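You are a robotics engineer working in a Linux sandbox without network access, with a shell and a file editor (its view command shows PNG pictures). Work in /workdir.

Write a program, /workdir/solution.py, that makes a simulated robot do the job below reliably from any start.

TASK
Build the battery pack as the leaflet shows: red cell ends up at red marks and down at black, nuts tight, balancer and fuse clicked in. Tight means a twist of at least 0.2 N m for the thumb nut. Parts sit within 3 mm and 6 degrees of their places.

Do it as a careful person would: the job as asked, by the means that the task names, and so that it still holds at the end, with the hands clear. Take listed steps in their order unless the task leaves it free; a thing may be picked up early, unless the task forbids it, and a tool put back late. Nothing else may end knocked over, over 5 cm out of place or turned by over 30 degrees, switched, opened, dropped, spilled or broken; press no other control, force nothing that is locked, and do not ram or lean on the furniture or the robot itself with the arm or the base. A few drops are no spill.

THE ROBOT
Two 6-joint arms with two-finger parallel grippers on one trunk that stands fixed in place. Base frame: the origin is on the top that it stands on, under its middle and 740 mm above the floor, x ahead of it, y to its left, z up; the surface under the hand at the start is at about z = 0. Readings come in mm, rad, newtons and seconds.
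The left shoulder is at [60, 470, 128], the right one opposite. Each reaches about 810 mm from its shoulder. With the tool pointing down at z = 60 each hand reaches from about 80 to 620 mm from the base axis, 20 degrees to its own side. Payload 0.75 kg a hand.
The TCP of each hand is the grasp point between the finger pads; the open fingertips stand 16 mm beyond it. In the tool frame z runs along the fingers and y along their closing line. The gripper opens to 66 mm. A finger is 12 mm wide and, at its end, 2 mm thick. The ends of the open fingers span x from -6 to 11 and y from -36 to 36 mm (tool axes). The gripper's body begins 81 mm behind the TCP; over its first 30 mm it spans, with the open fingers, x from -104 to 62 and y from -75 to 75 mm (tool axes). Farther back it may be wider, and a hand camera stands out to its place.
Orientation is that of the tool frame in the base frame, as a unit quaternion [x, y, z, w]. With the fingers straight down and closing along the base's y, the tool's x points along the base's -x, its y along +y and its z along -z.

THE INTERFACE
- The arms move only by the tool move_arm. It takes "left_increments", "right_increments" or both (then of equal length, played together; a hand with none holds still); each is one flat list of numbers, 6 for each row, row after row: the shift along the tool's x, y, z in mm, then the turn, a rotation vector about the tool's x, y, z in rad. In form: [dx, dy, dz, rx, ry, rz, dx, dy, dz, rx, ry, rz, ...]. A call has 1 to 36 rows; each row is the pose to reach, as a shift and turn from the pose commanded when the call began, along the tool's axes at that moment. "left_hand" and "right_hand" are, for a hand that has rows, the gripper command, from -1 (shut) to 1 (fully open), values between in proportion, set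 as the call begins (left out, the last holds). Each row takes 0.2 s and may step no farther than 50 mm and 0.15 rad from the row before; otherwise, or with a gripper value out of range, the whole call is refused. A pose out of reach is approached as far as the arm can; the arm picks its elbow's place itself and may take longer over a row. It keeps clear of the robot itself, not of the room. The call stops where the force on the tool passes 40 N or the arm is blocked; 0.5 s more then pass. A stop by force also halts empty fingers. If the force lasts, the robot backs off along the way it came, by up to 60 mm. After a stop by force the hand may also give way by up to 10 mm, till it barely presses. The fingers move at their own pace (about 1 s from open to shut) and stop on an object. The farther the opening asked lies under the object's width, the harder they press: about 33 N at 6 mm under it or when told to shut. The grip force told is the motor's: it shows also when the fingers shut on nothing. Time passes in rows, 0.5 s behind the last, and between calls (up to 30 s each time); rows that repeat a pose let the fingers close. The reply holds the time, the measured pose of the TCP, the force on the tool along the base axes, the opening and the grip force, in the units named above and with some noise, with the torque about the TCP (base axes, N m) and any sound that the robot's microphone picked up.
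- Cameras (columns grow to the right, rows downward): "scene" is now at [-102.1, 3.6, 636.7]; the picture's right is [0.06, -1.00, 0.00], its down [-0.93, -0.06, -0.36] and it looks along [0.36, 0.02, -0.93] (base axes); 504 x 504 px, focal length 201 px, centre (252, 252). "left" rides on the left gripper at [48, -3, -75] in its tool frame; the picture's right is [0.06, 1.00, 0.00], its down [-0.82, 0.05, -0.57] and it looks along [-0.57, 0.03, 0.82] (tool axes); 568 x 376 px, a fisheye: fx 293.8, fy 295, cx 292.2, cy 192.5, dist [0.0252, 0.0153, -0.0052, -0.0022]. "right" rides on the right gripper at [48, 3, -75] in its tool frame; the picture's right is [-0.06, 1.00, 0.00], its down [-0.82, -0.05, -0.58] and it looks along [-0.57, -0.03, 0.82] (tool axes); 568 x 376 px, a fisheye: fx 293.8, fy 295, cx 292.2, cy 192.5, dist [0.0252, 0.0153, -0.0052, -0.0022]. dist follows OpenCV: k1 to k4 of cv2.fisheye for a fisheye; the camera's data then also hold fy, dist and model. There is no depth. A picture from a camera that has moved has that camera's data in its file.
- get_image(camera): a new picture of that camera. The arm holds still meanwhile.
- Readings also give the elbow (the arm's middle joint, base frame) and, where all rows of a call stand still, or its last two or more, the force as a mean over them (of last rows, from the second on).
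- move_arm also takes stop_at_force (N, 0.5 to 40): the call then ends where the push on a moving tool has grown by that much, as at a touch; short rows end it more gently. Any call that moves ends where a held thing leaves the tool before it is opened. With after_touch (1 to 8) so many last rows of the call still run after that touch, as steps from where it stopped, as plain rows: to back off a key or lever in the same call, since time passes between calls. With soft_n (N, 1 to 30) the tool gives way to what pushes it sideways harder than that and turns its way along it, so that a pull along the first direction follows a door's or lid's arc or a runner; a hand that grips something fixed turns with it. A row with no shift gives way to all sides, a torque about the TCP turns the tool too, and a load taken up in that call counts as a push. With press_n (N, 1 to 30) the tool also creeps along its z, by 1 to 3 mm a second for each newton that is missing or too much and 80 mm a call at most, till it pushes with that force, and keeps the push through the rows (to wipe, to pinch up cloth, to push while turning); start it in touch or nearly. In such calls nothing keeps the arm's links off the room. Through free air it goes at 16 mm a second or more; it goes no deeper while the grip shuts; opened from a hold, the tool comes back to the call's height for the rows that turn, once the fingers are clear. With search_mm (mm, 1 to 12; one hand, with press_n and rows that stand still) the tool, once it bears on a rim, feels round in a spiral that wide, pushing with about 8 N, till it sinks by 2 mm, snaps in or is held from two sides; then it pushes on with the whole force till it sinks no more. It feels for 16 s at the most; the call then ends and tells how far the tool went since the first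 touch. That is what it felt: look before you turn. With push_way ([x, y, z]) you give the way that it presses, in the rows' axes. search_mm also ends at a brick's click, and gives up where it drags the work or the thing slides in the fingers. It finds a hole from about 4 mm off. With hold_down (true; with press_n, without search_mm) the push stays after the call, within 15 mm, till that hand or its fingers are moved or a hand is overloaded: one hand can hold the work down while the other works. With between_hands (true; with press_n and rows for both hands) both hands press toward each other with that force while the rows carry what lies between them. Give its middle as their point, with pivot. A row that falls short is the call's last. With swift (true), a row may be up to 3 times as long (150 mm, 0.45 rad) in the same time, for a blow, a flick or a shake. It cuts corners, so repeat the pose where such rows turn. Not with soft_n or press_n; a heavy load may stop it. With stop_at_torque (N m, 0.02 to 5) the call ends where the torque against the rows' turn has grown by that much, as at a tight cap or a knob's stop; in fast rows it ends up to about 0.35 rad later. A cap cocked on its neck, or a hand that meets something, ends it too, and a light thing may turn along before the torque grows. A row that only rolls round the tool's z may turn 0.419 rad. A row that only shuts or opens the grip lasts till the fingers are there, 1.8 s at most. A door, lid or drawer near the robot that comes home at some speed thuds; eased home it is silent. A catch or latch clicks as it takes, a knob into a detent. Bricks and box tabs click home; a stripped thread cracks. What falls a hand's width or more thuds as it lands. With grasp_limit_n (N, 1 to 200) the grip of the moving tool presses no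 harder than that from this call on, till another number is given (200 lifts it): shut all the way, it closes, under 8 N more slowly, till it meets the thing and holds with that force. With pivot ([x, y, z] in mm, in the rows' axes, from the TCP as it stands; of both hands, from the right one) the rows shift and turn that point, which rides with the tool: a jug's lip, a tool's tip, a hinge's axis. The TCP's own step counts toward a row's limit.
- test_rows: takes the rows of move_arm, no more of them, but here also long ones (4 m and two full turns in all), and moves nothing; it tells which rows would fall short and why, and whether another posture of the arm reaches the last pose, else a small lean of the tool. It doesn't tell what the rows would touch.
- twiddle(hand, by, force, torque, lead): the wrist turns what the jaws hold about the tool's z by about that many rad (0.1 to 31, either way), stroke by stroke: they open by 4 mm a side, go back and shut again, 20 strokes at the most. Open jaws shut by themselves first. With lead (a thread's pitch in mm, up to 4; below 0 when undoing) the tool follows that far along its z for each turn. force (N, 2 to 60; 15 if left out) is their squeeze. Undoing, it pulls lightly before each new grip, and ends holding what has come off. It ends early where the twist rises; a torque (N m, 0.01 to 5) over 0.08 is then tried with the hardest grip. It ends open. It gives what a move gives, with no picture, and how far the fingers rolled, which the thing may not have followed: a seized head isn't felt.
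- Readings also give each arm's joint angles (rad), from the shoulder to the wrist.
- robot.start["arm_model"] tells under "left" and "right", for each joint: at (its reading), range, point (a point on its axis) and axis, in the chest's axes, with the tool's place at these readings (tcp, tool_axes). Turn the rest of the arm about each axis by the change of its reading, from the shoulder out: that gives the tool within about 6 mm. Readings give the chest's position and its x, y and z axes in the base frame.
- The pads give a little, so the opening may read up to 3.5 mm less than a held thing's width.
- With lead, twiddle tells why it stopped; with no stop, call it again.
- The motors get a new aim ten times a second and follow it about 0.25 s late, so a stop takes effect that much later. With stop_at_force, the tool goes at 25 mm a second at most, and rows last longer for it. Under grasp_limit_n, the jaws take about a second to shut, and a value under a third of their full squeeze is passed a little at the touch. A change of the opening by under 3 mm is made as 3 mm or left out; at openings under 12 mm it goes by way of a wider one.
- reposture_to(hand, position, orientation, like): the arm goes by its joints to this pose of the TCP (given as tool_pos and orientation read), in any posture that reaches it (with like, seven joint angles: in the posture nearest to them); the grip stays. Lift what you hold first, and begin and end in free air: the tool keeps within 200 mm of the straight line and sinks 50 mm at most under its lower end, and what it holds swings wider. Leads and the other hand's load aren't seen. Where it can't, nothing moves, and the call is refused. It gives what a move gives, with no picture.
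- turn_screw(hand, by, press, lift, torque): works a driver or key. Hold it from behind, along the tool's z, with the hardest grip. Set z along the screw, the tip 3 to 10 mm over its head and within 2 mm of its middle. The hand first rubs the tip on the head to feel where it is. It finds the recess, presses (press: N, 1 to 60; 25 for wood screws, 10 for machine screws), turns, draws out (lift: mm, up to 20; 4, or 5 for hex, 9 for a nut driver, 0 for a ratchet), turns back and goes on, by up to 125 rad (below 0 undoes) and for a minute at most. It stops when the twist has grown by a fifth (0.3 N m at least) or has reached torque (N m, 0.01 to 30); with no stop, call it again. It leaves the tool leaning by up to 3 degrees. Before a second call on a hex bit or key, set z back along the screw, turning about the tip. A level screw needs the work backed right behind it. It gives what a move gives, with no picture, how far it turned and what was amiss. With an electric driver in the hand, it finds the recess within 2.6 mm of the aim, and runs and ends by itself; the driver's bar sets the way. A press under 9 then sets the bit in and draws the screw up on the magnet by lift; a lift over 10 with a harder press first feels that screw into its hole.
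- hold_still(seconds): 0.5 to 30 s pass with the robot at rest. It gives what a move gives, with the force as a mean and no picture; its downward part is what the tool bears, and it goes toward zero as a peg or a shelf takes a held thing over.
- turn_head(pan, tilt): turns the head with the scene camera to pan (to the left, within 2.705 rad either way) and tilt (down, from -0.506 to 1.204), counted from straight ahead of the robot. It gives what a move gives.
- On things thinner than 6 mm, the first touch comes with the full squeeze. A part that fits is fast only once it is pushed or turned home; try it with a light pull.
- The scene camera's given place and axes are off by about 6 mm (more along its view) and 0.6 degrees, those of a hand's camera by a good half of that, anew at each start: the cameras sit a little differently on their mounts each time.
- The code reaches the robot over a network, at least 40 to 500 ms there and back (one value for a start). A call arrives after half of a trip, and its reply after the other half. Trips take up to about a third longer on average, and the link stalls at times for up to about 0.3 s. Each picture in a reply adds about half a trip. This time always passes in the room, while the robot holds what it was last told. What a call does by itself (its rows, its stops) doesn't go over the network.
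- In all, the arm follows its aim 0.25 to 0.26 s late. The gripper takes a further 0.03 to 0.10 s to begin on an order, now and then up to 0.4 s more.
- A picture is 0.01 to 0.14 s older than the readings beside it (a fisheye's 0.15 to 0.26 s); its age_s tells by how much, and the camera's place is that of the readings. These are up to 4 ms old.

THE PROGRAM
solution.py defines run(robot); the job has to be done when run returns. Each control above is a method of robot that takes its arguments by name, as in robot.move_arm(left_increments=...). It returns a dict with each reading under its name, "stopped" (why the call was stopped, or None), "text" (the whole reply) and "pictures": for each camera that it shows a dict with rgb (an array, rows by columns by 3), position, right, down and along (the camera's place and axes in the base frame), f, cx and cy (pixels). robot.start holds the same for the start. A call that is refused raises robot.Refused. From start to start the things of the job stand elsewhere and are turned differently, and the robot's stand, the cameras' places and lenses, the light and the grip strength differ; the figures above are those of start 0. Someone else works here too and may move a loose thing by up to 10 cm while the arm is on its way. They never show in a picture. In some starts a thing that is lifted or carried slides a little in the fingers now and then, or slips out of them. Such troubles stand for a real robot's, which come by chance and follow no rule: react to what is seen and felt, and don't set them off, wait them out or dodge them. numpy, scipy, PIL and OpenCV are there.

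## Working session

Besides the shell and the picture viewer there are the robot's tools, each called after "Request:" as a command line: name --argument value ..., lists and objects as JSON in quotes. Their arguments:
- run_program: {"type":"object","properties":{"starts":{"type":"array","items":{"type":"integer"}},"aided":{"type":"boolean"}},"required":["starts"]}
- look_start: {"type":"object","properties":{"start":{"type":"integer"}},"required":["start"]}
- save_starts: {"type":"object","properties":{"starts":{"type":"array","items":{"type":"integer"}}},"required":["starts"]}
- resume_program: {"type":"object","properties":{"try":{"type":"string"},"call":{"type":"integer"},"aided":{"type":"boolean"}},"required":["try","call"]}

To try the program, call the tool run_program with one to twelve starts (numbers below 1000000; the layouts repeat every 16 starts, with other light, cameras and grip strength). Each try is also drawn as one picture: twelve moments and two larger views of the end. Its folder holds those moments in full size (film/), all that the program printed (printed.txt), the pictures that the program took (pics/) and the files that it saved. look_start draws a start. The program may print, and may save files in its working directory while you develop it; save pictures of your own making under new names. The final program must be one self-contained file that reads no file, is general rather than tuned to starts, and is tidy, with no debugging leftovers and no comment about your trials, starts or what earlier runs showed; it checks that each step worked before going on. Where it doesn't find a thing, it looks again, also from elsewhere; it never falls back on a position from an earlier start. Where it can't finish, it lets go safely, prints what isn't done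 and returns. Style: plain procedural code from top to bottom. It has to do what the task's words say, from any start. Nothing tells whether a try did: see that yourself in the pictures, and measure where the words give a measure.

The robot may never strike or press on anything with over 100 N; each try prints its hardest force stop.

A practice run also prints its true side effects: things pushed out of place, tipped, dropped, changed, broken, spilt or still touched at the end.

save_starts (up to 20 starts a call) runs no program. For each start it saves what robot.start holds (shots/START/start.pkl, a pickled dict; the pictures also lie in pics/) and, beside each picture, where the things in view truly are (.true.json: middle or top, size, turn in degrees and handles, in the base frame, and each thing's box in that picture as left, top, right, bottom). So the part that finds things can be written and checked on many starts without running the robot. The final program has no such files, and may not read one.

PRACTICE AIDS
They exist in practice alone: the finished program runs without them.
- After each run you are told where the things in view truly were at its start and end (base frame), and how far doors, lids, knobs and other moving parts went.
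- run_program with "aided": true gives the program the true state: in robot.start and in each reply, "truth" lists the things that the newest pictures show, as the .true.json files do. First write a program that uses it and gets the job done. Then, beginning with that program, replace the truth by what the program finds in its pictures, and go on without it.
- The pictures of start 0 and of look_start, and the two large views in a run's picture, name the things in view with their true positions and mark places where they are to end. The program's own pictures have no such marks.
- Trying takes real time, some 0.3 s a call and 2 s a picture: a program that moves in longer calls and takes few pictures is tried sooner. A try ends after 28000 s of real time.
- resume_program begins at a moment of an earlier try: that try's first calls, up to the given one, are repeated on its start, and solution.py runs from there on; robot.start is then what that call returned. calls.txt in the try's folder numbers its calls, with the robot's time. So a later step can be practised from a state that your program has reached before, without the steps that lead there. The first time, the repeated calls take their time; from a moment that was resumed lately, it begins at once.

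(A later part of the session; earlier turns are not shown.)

```bash
cd /workdir && sed -n 1,420p src/f_job.py
```

```text
# ---------------------------------------------------------------- getting about

def travel(hand, goal, **options):
    """Goes up, across and down to a pose."""
    load = load_of(hand)
    start, above = (overhead(T, load) for T in (place(hand), goal))
    end = joints_for(hand, above, posture(hand, above))
    path = line(hand, S.joints[hand], start)
    path += path[-1:] + swing(hand, path[-1], end)
    path += path[-1:] + line(hand, end, goal)
    play(hand, path, **options)


def aside(hand):
    return np.array([230, 380 * np.sign(S.arm[hand].points[0, 1]), 200])


def park(hand):
    """Takes a hand out of the middle."""
    if place(hand)[1, 3] / aside(hand)[1] < 0.79 or place(hand)[2, 3] < CLEAR_HEIGHT:
        travel(hand, downward(aside(hand), 0))


def view_from_above(point, height=300, yaw=0.0, slant=0.0):
    """Takes a picture with the nearer hand from over a point, or from as near to that as it reaches.
    A slant draws the camera back, so that other things glare."""
    hand = min(HANDS, key=lambda hand: np.linalg.norm(point - S.arm[hand].points[0]) + 200 * bool(load_of(hand)))
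    T = downward((0, 0, 0), yaw, slant - 17 * DEG)
    eye = apply(flat(*point[:2], height, yaw), ((point[2] - height) * np.tan(slant), 0, 0))
    T = shifted(T, eye - apply(T, S.pose[hand + " camera"][:3, 3]))
    while stretch(hand, T) > 570 or np.hypot(*T[:2, 3]) < 170:
        T = shifted(T, 10 * unit((200, S.arm[hand].points[0, 1], T[2, 3]) - T[:3, 3]))
    if np.linalg.norm((place(other(hand)) - T)[:2, 3]) < 300:
        park(other(hand))
    travel(hand, overhead(T, load_of(hand)), **({} if load_of(hand) else opening(hand, 66)))
    return take_view(hand)


# ---------------------------------------------------------------- finding things

TABLE_SPOTS = grid(flat(160, 0, 0), 216, 480, 12)
LARGE, SLANTS = ("base", "parts tray", "cell tray"), (25 * DEG, 0.0)


def rests_of(name, near=0.0):
    """The poses in which a thing stands the way it was laid out, within an eighth of a turn of a yaw."""
    if name == "leaflet":
        return [flat(0, 0, 0, yaw * DEG) @ pose(turn=(0, -60 * DEG, 0)) for yaw in range(-18, 19, 6)]
    return [flat(0, 0, 0, near + yaw * DEG) for yaw in range(-45, 46, 9)]


def see_cells(view):
    """Tells for each cell in the tray which end is up."""
    for cell, hole in zip(CELLS, TRAY_HOLES):
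        ways, scores = (flat(*hole, 5), flat(*hole, 75) @ OVER), []
        for T in ways:
            put(cell, T, "cell tray", 0)
            points, colours = patch(view, cell, known())
            scores.append(likeness(view, apply(relative(view["camera"], cell), points)[None], colours)[0])
        put(cell, ways[np.argmax(scores)], "cell tray", doubt(1, 0.3, 1, 1))
    for cell in CELLS:
        see(view, cell)


def view_of(name):
    """A picture from above in which a large thing is seen."""
    for attempt in range(2):
        if attempt or name not in known():
            seek(name)
        view = view_from_above(place(name)[:3, 3], 320, wrap(yaw_of(place(name)), np.pi))
        if see(view, name, least=0.6):
            return view
    raise Setback(f"the {name} can't be made out", name)


def calibrate(hand):
    """Finds the camera's true place on its hand, by the best fit of the fingers against two backgrounds."""
    views = [take_view(hand)]
    travel(hand, downward(aside(hand), 0.3 * (S.setbacks % 3)))
    views.append(take_view(hand))
    match = max((fit_fingers(hand, view) for view in views * 3), key=lambda match: match.share)
    if match.share < 0.84 - 0.02 * S.setbacks:
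        raise Setback(f"the {hand} fingers can't be made out")
    take_in(hand + " camera", hand, match)


def survey():
    """Finds all things: the large ones from the head, then the small ones from over their trays."""
    for cell, hole in zip(CELLS, TRAY_HOLES):
        put(cell, flat(*hole, 5), "cell tray", doubt(1, 0.3, 1, 1))
    view = make_view("scene", S.robot.start["pictures"]["scene"])
    for name in ("bar", "parts tray", "base", "cell tray", "frame"):
        find(view, name, rests_of(name), TABLE_SPOTS)
    find(view, "leaflet", rests_of("leaflet"), grid(flat(380, 0, 0), 100, 260, 15))
    for name, at in HOLDERS.items():
        put(name, flat(*at, 10), "parts tray", doubt(2, 0.5, 1, 1))
    view = view_of("parts tray")
    for name in ("base", "bar", "balancer", "fuse"):
        see(view, name)
    for name in LINKS + NUTS:
        T = place("parts tray")
        if not find(view, name, rests_of(name, yaw_of(T))[2::3], grid(T @ pose((0, 0, 8)), 66, 102, 6), "parts tray"):
            seek(name)
            view = view_of("parts tray")
    view = view_of("cell tray")
    for name in ("base", "frame"):
        see(view, name)
    see_cells(view)
    for name in THINGS:
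        if name not in known() + ["leaflet"]:
            seek(name)
    view_of("base")


def falls_of(name, attitude):
    """The poses in which a part rests on a level top in an attitude, with its middle over the origin."""
    corners = apply(attitude, corners_of(form_of(name)["boxes"]))
    rest = shifted(attitude, -np.r_[(corners.min(0) + corners.max(0))[:2] / 2, corners[:, 2].min()])
    yaws = range(0, 360, 15) if abs(attitude[2, 2]) < 0.9 else [0] if name in CELLS + NUTS else range(0, 180, 9)
    return [flat(0, 0, 0, yaw * DEG) @ rest for yaw in yaws]


def find_on_tops(view, name, attitudes, near, radius):
    """Looks round a point for a part that rests on any level top."""
    put(name, NOWHERE, None, 0)
    spots, options = grid(flat(*near[:2], 0), radius, radius, 6), [(0, belief())]
    for carrier, top in ((None, 0), ("parts tray", 8), ("base", 8.5), ("cell tray", 24), ("frame", 10), ("bar", 10)):
        there = spots[covers(carrier, spots)] + (place(carrier)[2, 3] + top) * UP if carrier else spots
        for attitude in attitudes if carrier != name else ():
            options.append((find(view, name, falls_of(name, attitude), there, carrier), belief()))
            believe(options[0][1])
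    believe(max(options, key=lambda option: option[0])[1])
    return name in known()


def lookouts(last):
    """Points to look down at: where a thing was last, and from there on all over the table."""
    points = [point for point in grid(flat(240, 0, 0), 180, 450, 180) if np.linalg.norm(point) > 150]
    return sorted(points + [last[:3, 3] * (1, 1, 0)], key=lambda point: np.linalg.norm((point - last[:3, 3])[:2]))


def look_down_at(point, height, slant=0.0):
    """A picture from above, with the large things in it sighted, or found anew if they have been moved."""
    view = view_from_above(point, height, slant=slant)
    for name in LARGE:
        if name in known() and np.linalg.norm((middle_of(name) - point)[:2]) < 220 and not see(view, name):
            find(view, name, rests_of(name, yaw_of(place(name))), grid(place(name), 108, 108, 12), least=0.7)
    return view


def is_at(name, carrier, T):
    """Looks whether a part has a pose on a carrier."""
    point = (place(carrier) @ T)[:3, 3]
    for slant in SLANTS:
        view = look_down_at(point, point[2] + 220, slant)
        put(name, T, carrier, doubt(3, 0.5, 2, 5))
        if see(view, name, least=0.55) and np.linalg.norm((S.pose[name] - T)[:3, 3]) < 8:
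            return True
        put(name, NOWHERE, None, 0)
    return False


def seek_large(name, last):
    """Looks for a large thing from the head, and then from over the table."""
    rests = rests_of(name, yaw_of(last))
    for hand in HANDS:
        park(hand)
    if find(take_view("scene"), name, rests, TABLE_SPOTS):
        return True
    rests += rests_of(name, yaw_of(last) + np.pi / 2)
    return any(find(look_down_at(point, 340), name, rests, TABLE_SPOTS, least=0.75) for point in lookouts(last))


def seek_part(name, last):
    """Looks for a part from over the table. One that has been in the fingers may have fallen over.
    What is found counts only if a closer picture shows it too."""
    upset = name in S.touched or S.setbacks > 3
    attitudes = [np.eye(4), OVER, SIDE] + [ON_PEGS] * (name == "frame") if upset else [np.eye(4) if last[2, 2] > 0 else OVER]
    put(name, NOWHERE, None, 0)
    for point, slant in itertools.product(lookouts(last), SLANTS):
        view, before = look_down_at(point, 290, slant), belief()
        if find_on_tops(view, name, attitudes, point, 126):
            spot = middle_of(name)
            believe(before)
            if any(find_on_tops(look_down_at(spot, spot[2] + 200, closer), name, attitudes, spot, 18) for closer in SLANTS):
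                return True
    return False


def seek(name):
    """Looks for a thing that isn't where it was thought to be, and first where it has lately been."""
    last, haunts = place(name if name in known() else "parts tray"), S.haunts[name]
    near = [(carrier, T) for carrier, T in haunts.items()
            if name not in known() or np.linalg.norm((place(carrier) @ T - last)[:2, 3]) < 80]
    S.haunts[name] = {}
    large = name in LARGE + LONG_PARTS and name not in S.touched
    if not (any(is_at(name, *haunt) for haunt in near) or (seek_large if large else seek_part)(name, last)):
        S.haunts[name] = haunts
        raise Setback(f"the {name} isn't found", name)
    if name in LONG_PARTS:
        loosen(name, doubt(0, 5, 2, 0))


# ---------------------------------------------------------------- taking and handing over

def see_pack(view):
    return any([sight(view, "base")] + [see(view, part) for part in LONG_PARTS if part in S.built])


def bore_contrasts(view, nut, shifts):
    """For each of some shifts of an upright nut, how much darker the picture is in its bore than round it."""
    rings = (circle_points(0, 0, radius, 12.3)[:, :3] + shifts[:, None] for radius in (4.6, 2.2))
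    outer, inner = (np.log(pick_up(view["image"], to_pixels(view, apply(relative(view["camera"], nut), ring))) + 5)
                    for ring in rings)
    return outer.mean((1, 2)) - inner.mean((1, 2))


def see_bore(view, nut):
    """Brass hardly shows against the yellow bar, so a nut that stands there is sighted by its bore."""
    shifts = grid(np.eye(4), 8, 8, 0.25)
    contrasts = bore_contrasts(view, nut, shifts)
    if contrasts.max() < 0.8:
        return False
    put(nut, S.pose[nut] @ pose(shifts[contrasts.argmax()]), S.carrier[nut], doubt(0.6, 0.6, 1, 1))
    see(view, nut, search=False, least=0.35)
    return True


def check_face(view, name):
    """A fallen nut or bar has much the same outline either way up. The first close picture of one of its faces
    tells whether that is the marked one."""
    eye, lines = relative(name, view["camera"])[:3, 3], MARKS.get(kind_of(name))
    if name not in S.fallen or lines is None or np.linalg.norm(eye) > 150 or abs(unit(eye)[2]) < 0.5:
        return
    flip = pose(round(form_of(name)["high"][2] - 1) * UP) @ OVER
    facing = (eye[2] > 0) == (lines[0, 0, 2] > 0)
    pixels = to_pixels(view, apply(relative(view["camera"], name), lines if facing else apply(flip, lines)))
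    pixels = pixels[[is_free(view, line).all() for line in pixels]]
    if len(pixels) > 5:
        light = np.log(pick_up(view["image"], pixels).mean(2) + 5)
        if facing != (np.median(abs(light[:, 4:] + light[:, :-4] - 2 * light[:, 2:-2]).max(1)) > 0.13):
            S.pose[name] = S.pose[name] @ flip
            raise Setback(f"the {name} is the other way up")
        S.fallen.remove(name)


def look_at(hand, name):
    """Sights a thing and what it stands on. After setbacks, a poorer sight of it will do."""
    view = take_view(hand)
    if S.carrier[name] == "base":
        see_pack(view)
    elif S.carrier[name]:
        sight(view, S.carrier[name])
    seen = name in NUTS and place(name)[2, 3] > ON_BAR - 10 and see_bore(view, name)
    seen = seen or sight(view, name, least=(0.38 if name in NUTS else 0.5) - 0.03 * S.setbacks)
    if seen:
        check_face(view, name)
    return seen


def slackness(name, side, turn):
    """The covariance of a held thing that may have slid between the pads, or turned about them."""
    A = np.eye(6)
    A[:3, 3:] = np.cross(np.eye(3), S.pose[name][:3, 3] - PAD).T
    return A @ np.diag(np.array([side, 0.1 * side, side, 0.15 * turn * DEG, turn * DEG, 0.15 * turn * DEG]) ** 2) @ A.T


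def settle_in_fingers(name, side, turn):
    """Allows for the usual play in a grip; a flat module hardly turns till it is pushed."""
    loosen(name, slackness(name, side, turn * (0.1 if name in HOLDERS and name not in S.pushed else 1)))


def find_in_fingers(view, name, least):
    """Looks for a held part far down in the fingers, or swung about them. Tells whether it fits there that well."""
    held, cov = S.pose[name], S.cov
    down, options = -UP @ place(S.carrier[name])[:3, :3] * (1, 0, 1), [(0, held)]
    for turn, slide in itertools.product((0, 12, -12, 26, -26, 42, -42, 60, -60, 80, -80, 100, -100), (0, 7, 14)):
        S.pose[name], S.cov = pose(PAD, (0, turn * DEG, 0)) @ pose(slide * down - PAD) @ held, cov.copy()
        loosen(name, slackness(name, 3, 6))
        match = fit(view, name)
        if match and match.share > least:
            S.pose[name] = S.pose[name] @ pose(match.step[:3], match.step[3:])
            options.append((proof(view, name, least), S.pose[name]))
    (best, S.pose[name]), S.cov = max(options, key=lambda option: option[0]), cov
    if best:
        loosen(name, slackness(name, 3, 6))
    return best > 0


def see_held(view, name, side, turn):
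    """Sights a held part, which may have given way by so many mm and degrees, or by more.
    The fuse shows few and faint edges, which fit many poses, so it is searched for only if it is missing."""
    settle_in_fingers(name, side, turn)
    if see(view, name, least=0.55):
        return True
    settle_in_fingers(name, 2, 4)
    match = fit(view, name)
    share = match.share if match else 0
    found = share < (0.3 if name == "fuse" else 0.55) and find_in_fingers(view, name, max(0.5, share + 0.15))
    return see(view, name, search=not found, least=0.25)


def free_spots():
    spots = TABLE_SPOTS[(np.linalg.norm(TABLE_SPOTS, axis=1) > 130) & (TABLE_SPOTS[:, 0] > 20)]
    for name in known():
        if S.carrier[name] not in HANDS:
            spots = spots[~covers(name, spots, 35)]
    return spots


def set_down(hand):
    """Lays what a hand holds on its nearest face, on free table near where the hand last took something."""
    name, taken = load_of(hand), S.taken[hand]
    x, _, z = S.pose[name][:3, 1 if name in LONG_PARTS or abs(S.pose[name][1, 2]) > 0.7 else 2]
    T = downward((0, 0, 0), yaw_of(taken) + np.pi, wrap(np.arctan2(-z, x), np.pi if name in LONG_PARTS else np.pi / 2))
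    lowest = min(span(name, T @ S.pose[name])[0], apply(T, corners_of(hand_boxes(S.gap[hand])))[:, 2].min())
    poses = [shifted(T, spot + (1 - lowest) * UP) for spot in free_spots()]
    T = min(poses, key=lambda T: np.linalg.norm((T - taken)[:2, 3]) + 10 * max(0, stretch(hand, shifted(T, CLEAR_HEIGHT * UP)) - 580))
    travel(hand, shifted(T, 12 * UP))
    go(hand, T, pace=4, touching=True)
    carry(name, None)
    S.fallen.add(name)
    set_grip(hand, S.gap[hand] + 14)
    go(hand, shifted(place(hand), 45 * UP), pace=12)


def check_hold(view, name, side=2, turn=4):
    """Sights a part that is being carried. One that isn't seen is set down, to be taken anew,
    and so is a nut that has shifted, since it can only be turned about the hand's own axis."""
    held = S.pose[name]
    seen = see_held(view, name, side, turn)
    step = apart(pose(PAD), S.pose[name] @ inverse(held) @ pose(PAD))
    if not seen or np.linalg.norm(step[:3]) > 6 or np.linalg.norm(step[3:]) > 10 * DEG:
        if not seen or name in NUTS:
            set_down(S.carrier[name])
        raise Setback(f"the {name} has shifted in the fingers", name)


def shut_on(hand, name, grip):
    """Shuts the fingers; they draw the thing to their middle."""
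    gap = S.gap[hand]
    set_grip(hand, 0)
    if S.gap[hand] > 1:
        S.touched.add(name)
    if not grip.width - 4.5 < S.gap[hand] < grip.width + 2:
        set_grip(hand, gap)
        raise Setback(f"the fingers missed the {name}", name)
    T = relative(hand, name)
    nearest = min((inverse(turn @ grip.hand) for turn in alike_turns(name)), key=lambda M: np.linalg.norm(apart(M, T)[3:]))
    step = apart(pose(PAD), T @ inverse(nearest) @ pose(PAD)) * (1, 0, 1, 0, 1, 0)
    put(name, moved(pose(PAD), step) @ pose(-PAD) @ nearest, hand, doubt(0.4, 0.4, 0.4, 0.4))
    settle_in_fingers(name, 1, 2)


def take_up(name, way):
    hand, grip = way.hand, way.grip
    hold = inverse(place(name)) @ way.part @ grip.hand
    depth = span(name, place(name))[1] - apply(way.part @ grip.hand, TIP)[2] + 6
    closing = (way.part @ grip.hand)[:3, 1]
    near = depth * (UP - closing * closing[2]) / (1 - closing[2] ** 2)
    stations = [near + 130 * UP] * (name in LONG_PARTS) + [near + 40 * UP, near]
    S.haunts[name][S.carrier[name]] = S.pose[name]
    park(other(hand))
    travel(hand, shifted(place(name) @ hold, stations[0]), **opening(hand, way.gap))
    for station in stations[1:] + [near]:
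        if not look_at(hand, name):
            raise Setback(f"the {name} isn't where it was", name)
        go(hand, shifted(place(name) @ hold, station), pace=15)
    reach(hand, place(name) @ hold)
    S.haunts[name] = {} if name in LINKS + NUTS else {S.carrier[name]: S.pose[name]}
    shut_on(hand, name, grip)
    S.taken[hand] = place(hand)
    go(hand, shifted(place(hand), 25 * UP), pace=8)
    go(hand, overhead(place(hand), name))
    check_hold(take_view(hand), name, 0.5, 1)


def hand_over(name, way):
    giver, taker = other(way.hand), way.hand
    _, offer, take = meeting(giver, name, grip_on(name), way.grip)
    hold = inverse(offer @ S.pose[name]) @ take
    travel(giver, offer)
    check_hold(take_view(giver), name)
    travel(taker, place(name) @ hold @ pose((0, 0, -70)), **opening(taker, 60))
    try:
        for back in (30, 0, 0):
            view = take_view(taker)
            if see(view, name, least=0.4):
                check_face(view, name)
            elif back:
                raise Setback(f"the {name} isn't seen in the other hand")
            go(taker, place(name) @ hold @ pose((0, 0, -back)), pace=10)
        shut_on(taker, name, way.grip)
        set_grip(giver, 50)
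    finally:
        empty = other(S.carrier[name])
        go(empty, place(empty) @ pose((0, 0, -70)), pace=15)
        park(empty)


def fetch(name, seat):
    """Gets a part into a hand that can put it in its seat, and returns that hand."""
    for _ in range(4):
        ways = plan(name, seat)
        if not ways:
            if S.carrier[name] in HANDS:
                set_down(S.carrier[name])
            raise Setback(f"no grip gets the {name} to its place", name)
        if S.carrier[name] not in HANDS:
            take_up(name, ways[0])
        elif len(ways) == 1:
            return ways[0].hand
        else:
            hand_over(name, ways[1])
    raise Setback(f"the {name} doesn't come to hand")


# ---------------------------------------------------------------- placing
```

```bash
cd /workdir && sed -n 420,795p src/f_job.py
```

```text
# ---------------------------------------------------------------- placing

# For each kind: the height over its seat at which it first meets the pack, and how well it is lined up before.
ENTRY = {"cell": (18, 1.2), "frame": (43.5, 0.7), "link": (10, 0.6), "bar": (16.5, 0.7), "nut": (1.5, 0.6),
         "balancer": (10, 0.6), "fuse": (10, 0.6)}


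def aim(hand, name, seat, lift):
    """The hand's pose that has the held part so far over its seat."""
    return shifted(place("base") @ seat, lift * UP) @ inverse(S.pose[name])


def offsets(name, seat, T=None):
    """Where the lower corners of a part (at a pose) are, from where they belong."""
    corners = corners_of(form_of(name)["boxes"][:1])
    corners = corners[apply(seat, corners)[:, 2] < apply(seat, corners)[:, 2].mean()]
    return apply(inverse(place("base")) @ (place(name) if T is None else T), corners) - apply(seat, corners)


def line_up(hand, name, seat, lift, within):
    """Sets the joints so that the shoulder alone can lower the part to a height over its seat; the others
    then stay where friction holds them. Returns the joint angles for that height."""
    wanted = joints_for(hand, aim(hand, name, seat, lift), S.joints[hand])
    shoulder = np.eye(6)[1]
    raised = wanted + shoulder * 6 / forward(hand, wanted)[1][2, 1]
    for attempt in range(12):
        play(hand, [raised])
        lowered = np.where(shoulder, wanted, S.joints[hand])
        miss = np.linalg.norm(offsets(name, seat, true_pose(hand, lowered) @ S.pose[name])[:, :2], axis=1).max()
        if miss < within * (1 + 0.1 * attempt):
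            break
    return lowered


def lower(hand, name, seat):
    """Lines a part up and lowers it, stage by stage, into its seat or till it stays behind."""
    entry, within = ENTRY[kind_of(name)]
    height = entry - 1
    lowered = line_up(hand, name, seat, height, within)
    for trust in (0, 1, 1):
        if offsets(name, seat)[:, 2].mean() > height + 3.5 * trust:
            retrust(hand, trust)
            play(hand, list(np.linspace(S.joints[hand], lowered, 4)[1:]), touching=True)
    while height > -2 and offsets(name, seat)[:, 2].mean() < height + 6:
        height = max(height - 10, -2)
        go(hand, aim(hand, name, seat, height), pace=4, touching=True)


def push_home(hand, name, seat):
    """Feels a module into its slot and, once it is in, pushes it on, ever harder, till it snaps home."""
    S.pushed.add(name)
    if "snap" not in S.heard and (feel_down(hand, 16) or offsets(name, seat)[:, 2].mean() < 6):
        for force in (23, 30):
            if "snap" not in S.heard:
                feel_down(hand, force)


def look_ahead(hand, name, seat, *give):
    """Sights the pack and the part that is on its way there in one picture. Tells whether the pack is seen."""
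    view = take_view(hand)
    seen = see_pack(view)
    check_hold(view, name, *give)
    if strain(hand, aim(hand, name, seat, 0)) == np.inf:
        raise Setback(f"the {hand} hand doesn't reach with the {name}")
    return seen


def bring_over(hand, name, seat):
    """Brings a held part to just over its seat. A long part comes by way of a pose from which it doesn't hide
    the pack, and a cell by way of one over the other cells."""
    entry = ENTRY[kind_of(name)][0]
    outward = unit(np.cross(UP, place("base")[:3, 3] - S.arm[hand].points[0])) * np.sign(S.arm[hand].points[0, 1])
    park(other(hand))
    travel(hand, shifted(aim(hand, name, seat, 95 if name in CELLS else entry + 30), 45 * outward * (name in LONG_PARTS)))
    if name in CELLS or name in LONG_PARTS:
        look_ahead(hand, name, seat)
        go(hand, aim(hand, name, seat, entry + 25), pace=15)
    if not look_ahead(hand, name, seat):
        raise Setback("the pack isn't where it was", "base")
    go(hand, aim(hand, name, seat, entry + 6), pace=10)
    look_ahead(hand, name, seat, 0.3, 0.5)


def insert(hand, name, seat):
    """Puts a held part in its seat, and goes on holding it. A nut that can't be lifted again is on its thread."""
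    for _ in range(4):
        price, goal = best_turn(hand, name, place("base") @ seat, inverse(S.pose[name]), S.gap[hand] + 6,
                                turn_price=len(alike_turns(name)) == 2)
        if price == np.inf:
            break
        seat = inverse(place("base")) @ goal
        bring_over(hand, name, seat)
        S.heard, S.haunts[name]["base"] = "", seat
        lower(hand, name, seat)
        if name in HOLDERS:
            push_home(hand, name, seat)
        view = take_view(hand)
        see_pack(view)
        see_held(view, name, 1, 3)
        off = offsets(name, seat)
        down = off[:, 2].max() < (2 if name in NUTS else 5)
        centred = np.linalg.norm(off.mean(0)[:2]) < (1.6 if name in NUTS else 3.3)
        if "snap" in S.heard if name in HOLDERS else down and centred:
            return seat
        raised = shifted(place(hand), (ENTRY[kind_of(name)][0] + 8 - off[:, 2].min()) * UP)
        go(hand, raised, pace=8)
        if name in NUTS and down and (raised - place(hand))[2, 3] > 5.5:
            return seat
    raise Setback(f"the {name} doesn't go in")


def let_go(hand, name, seat):
    """Opens the fingers, draws them off and looks whether the part has stayed; a module's snap has told that."""
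    put(name, seat, "base", doubt(0.5, 1, 0.5, 0.3) if name in LONG_PARTS else doubt(0.8, 1.2, 1.5, 1.5))
    set_grip(hand, S.gap[hand] + 10)
    go(hand, shifted(place(hand), 45 * UP), pace=12)
    if name not in HOLDERS and not (look_at(hand, name) and is_seated(name, seat)):
        raise Setback(f"the {name} isn't seen in its place", name)


def is_seated(name, seat):
    steps = [apart(seat @ turn, relative("base", name)) for turn in alike_turns(name)]
    step = min(steps, key=lambda step: np.linalg.norm(step[3:]))
    return np.linalg.norm(step[:3]) < 3.5 and np.linalg.norm(step[3:]) < 9 * DEG


def relay_seat(name):
    """A place to stand a part where both hands reach it: on the bar if that is on, or else on the table."""
    grip = grips_of(name)[0]
    on_bar = [apply(place("base"), (ROW, y, ON_BAR)) for y in range(-60, 61, 20) if "bar" in S.built]
    for spot in sorted([*on_bar, *free_spots()], key=lambda spot: abs(spot[1]) - 2 * spot[2])[:150]:
        T = flat(*spot, np.pi / 2)
        if all(best_turn(hand, name, T, grip.hand, grip.width + 16)[0] < 4 for hand in HANDS):
            return inverse(place("base")) @ T
    return None


def bring(name, seat):
    """Puts a part in its seat. Returns the hand, which still holds it, and the seat as the part is turned."""
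    relay = None if name in HOLDERS or plan(name, seat) else relay_seat(name)
    if relay is not None:
        hand = fetch(name, relay)
        let_go(hand, name, insert(hand, name, relay))
    hand = fetch(name, seat)
    return hand, insert(hand, name, seat)


def build_in(name, seat):
    if not is_seated(name, seat):
        hand, seat = bring(name, seat)
        let_go(hand, name, seat)
    S.built[name] = seat


# ---------------------------------------------------------------- the nuts

PITCH, STROKE, TIGHT = 1.0, 2.8, 0.2
ON_STUD, ON_BAR = 115, 109


def clockwise(hand):
    """The way that the wrist's joint goes to do up a screw."""
    return np.sign(S.arm[hand].axes[5] @ S.arm[hand].tool[:3, 2])


def nut_grip(nut, yaw, lift=0.0):
    return downward(apply(place(nut), (0, 0, NUT_WAIST + PAD[2] + lift)), yaw)


def set_height(nut, height):
    put(nut, flat(*S.pose[nut][:2, 3], np.clip(height, ON_BAR, ON_STUD)), "base", doubt(0.3, 0.5, 0.2, 0.1))


def seen_height(view, nut):
    """How high a nut stands on its stud, by where the picture shows its dark bore."""
    heights = np.arange(ON_BAR - 3, ON_STUD + 3, 0.25)
    contrasts = bore_contrasts(view, nut, np.outer(heights - S.pose[nut][2, 3], UP))
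    if contrasts.max() < 0.35:
        raise Setback(f"the {nut} isn't on its stud", nut)
    return heights[contrasts.argmax()]


def sight_pack(hand):
    view = take_view(hand)
    if not see_pack(view):
        raise Setback("the pack isn't where it was", "base")
    return view


def go_to_nut(nut):
    """Brings the nearer hand, open, round a nut on its stud, and returns that hand."""
    hand = min(HANDS, key=lambda hand: stretch(hand, nut_grip(nut, 0)))
    yaw = bearing(hand, place(nut)[:3, 3])
    park(other(hand))
    travel(hand, nut_grip(nut, yaw, 45), **opening(hand, 42))
    sight_pack(hand)
    go(hand, nut_grip(nut, yaw, 15), pace=10)
    height = seen_height(sight_pack(hand), nut)
    set_height(nut, np.clip(S.pose[nut][2, 3], height - 2.5, height + 2.5))
    reach(hand, nut_grip(nut, yaw))
    return hand


def leave_nut(hand):
    set_grip(hand, 42)
    go(hand, shifted(place(hand), 45 * UP), pace=12)


def room_to_turn(hand):
    return STROKE - clockwise(hand) * S.aim[hand][5]


def grip_nut(hand, nut, room):
    """Opens the hand, rolls it back if it has less room to turn than that, and grips the nut anew.
    The wrist takes up its friction first, so that whatever twist then grows is the nut's."""
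    set_grip(hand, 42)
    if room_to_turn(hand) < room:
        roll(hand, -clockwise(hand) * STROKE)
    reach(hand, nut_grip(nut, yaw_of(place(hand)) + np.pi), within=2.5)
    roll(hand, S.aim[hand][5] + 0.04 * clockwise(hand))
    S.friction[hand].append(S.reply[hand + "_wrist_torque"][2])
    set_grip(hand, 0)


def holds_nut(hand):
    return 22.5 < S.gap[hand] < 28


def turn_nut(hand, nut, angle, pace, twist):
    """Turns the gripped nut by an angle, or as far as the wrist goes. Tells whether the twist grew so far."""
    before, stopped = S.joints[hand][5], None
    if holds_nut(hand):
        stopped = roll(hand, S.aim[hand][5] + clockwise(hand) * min(angle, room_to_turn(hand)), pace, stop_at_torque=twist)
    if not holds_nut(hand):
        leave_nut(hand)
        raise Setback(f"the fingers are off the {nut}")
    set_height(nut, S.pose[nut][2, 3] - abs(S.joints[hand][5] - before) / (2 * np.pi) * PITCH)
    return bool(stopped)


def screw_on(nut, seat):
    """Starts a nut on its stud, under a light push, and runs it down to just over the bar."""
    off = (relative("base", nut) - seat)[:3, 3]
    if S.carrier[nut] not in HANDS and np.linalg.norm(off) < 12:
        put(nut, shifted(seat, min(off[2], 0) * UP), "base", 0)
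        hand = go_to_nut(nut)
    else:
        hand, seat = bring(nut, seat)
        go(hand, aim(hand, nut, seat, -6), pace=4, touching=True)
        put(nut, seat, "base", 0)
        turn_nut(hand, nut, 2 * np.pi, 0.3, 0.45)
    for _ in range(12):
        to_go = max(0.1, (S.pose[nut][2, 3] - ON_BAR - 0.4) / PITCH * 2 * np.pi)
        grip_nut(hand, nut, to_go)
        stopped = turn_nut(hand, nut, to_go, 0.4, 0.15)
        if S.pose[nut][2, 3] < ON_BAR + (3 if stopped else 0.5):
            S.built[nut] = S.pose[nut]
            return leave_nut(hand)
    leave_nut(hand)
    raise Setback(f"the {nut} doesn't run down")


def turn_till_tight(hand, nut):
    """Turns a nut on in short steps till the twist has stopped the wrist twice, or has long been felt.
    A stop goes by the twist's growth in one step, so a step after any strain begins from a new grip."""
    strained, stops, bites = True, 0, 0
    for _ in range(60):
        if strained or room_to_turn(hand) < 0.35:
            grip_nut(hand, nut, 2.0)
            gripped_at = place(hand)[:2, 3]
        stopped = turn_nut(hand, nut, 0.35, 0.07, TIGHT)
        bit = S.reply[hand + "_wrist_torque"][2] - np.mean(S.friction[hand]) > TIGHT
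        strained = stopped or bit or np.linalg.norm(place(hand)[:2, 3] - gripped_at) > 2.5
        stops, bites = stops + stopped, bites + bit
        if stops == 2 or bites == 8:
            return True
    return False


def tighten(nut):
    """Does a nut up till it is tight, and then a little more."""
    put(nut, S.built[nut], "base", 0)
    hand = go_to_nut(nut)
    tight = turn_till_tight(hand, nut)
    for _ in range(4 * tight):
        grip_nut(hand, nut, 2.0)
        if not holds_nut(hand) or roll(hand, S.aim[hand][5] + 0.35 * clockwise(hand), 0.07, stop_at_torque=1.7 * TIGHT):
            break
    leave_nut(hand)
    if not tight:
        raise Setback(f"the {nut} doesn't come tight")


# ---------------------------------------------------------------- the job

STEPS = ([("cell", flat(ROW, y, 15)) for y in HOLES[::2]] + [("cell", flat(ROW, y, 85) @ OVER) for y in HOLES[1::2]]
         + [("frame", flat(ROW, 0, 72))] + [("link", flat(ROW, y, 85)) for y in PEGS] + [("bar", flat(ROW, 0, 99))]
         + [("nut", flat(ROW, y, ON_STUD)) for y in STUDS] + [("tight nuts", None)]
         + [("balancer", flat(SOCKET_ROW, 55, 14)), ("fuse", flat(SOCKET_ROW, -55, 14))])


def next_part(kind, seat):
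    """Of the loose parts of a kind, the nearest one that stands the right way up, if any does."""
    loose = [name for name in THINGS if kind_of(name) == kind and name not in S.built]
    return min(loose, key=lambda name: np.linalg.norm(middle_of(name) - middle_of("base")) - 1000 * place(name)[2, 2] * seat[2, 2])


def free_hands():
    """Opens fingers that have shut on what they don't carry."""
    for hand in HANDS:
        if not load_of(hand) and S.gap[hand] > 5 and S.reply[hand + "_grasp_force"] > 5:
            set_grip(hand, S.gap[hand] + 14)


def persist(action, *arguments):
    """Does something; after a setback, looks for what was lost and goes at it again.
    Repeated setbacks may come from wrongly judged joints or from a poor grip, so those are given up in turn."""
    lost = None
    for S.setbacks in range(8):
        try:
            free_hands()
            for hand in HANDS:
                if S.setbacks in (2, 5):
                    forget_offsets(hand)
                elif S.setbacks in (3, 6) and load_of(hand):
                    lost = load_of(hand)
                    set_down(hand)
            if lost and S.carrier[lost] not in HANDS:
                seek(lost)
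            return action(*arguments)
        except (Setback, S.robot.Refused) as setback:
            print(f"Setback: {setback}")
            why, lost = str(setback), getattr(setback, "lost", None)
    raise Setback(why)


def do_step(kind, seat):
    if kind == "tight nuts":
        for nut in NUTS:
            persist(tighten, nut)
    else:
        persist(screw_on if kind == "nut" else build_in, next_part(kind, seat), seat)


def clear_hands():
    """Sets down whatever is still held, and takes both hands away."""
    for hand in HANDS:
        if load_of(hand):
            set_down(hand)
        park(hand)


def inspect():
    """Looks the pack over from above, and returns the parts on top that aren't in their places."""
    view = view_of("base")
    return [name for name in ("bar", "balancer", "fuse") if not (sight(view, name, least=0.4) and is_seated(name, S.built[name]))]


def run(robot):
    begin(robot)
    steps = list(STEPS)
    try:
        for hand in HANDS:
            persist(calibrate, hand)
        persist(survey)
        while steps:
            do_step(*steps[0])
            steps.pop(0)
        amiss = persist(inspect)
        print("Not seen in place: " + ", ".join(amiss) if amiss else "The pack is built.")
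    except Setback as setback:
        print(f"Stopped: {setback}. Not done: " + (", ".join(kind for kind, _ in steps) or "the last look"))
    try:
        persist(clear_hands)
    except Setback as setback:
        print(f"The hands aren't clear: {setback}")
```

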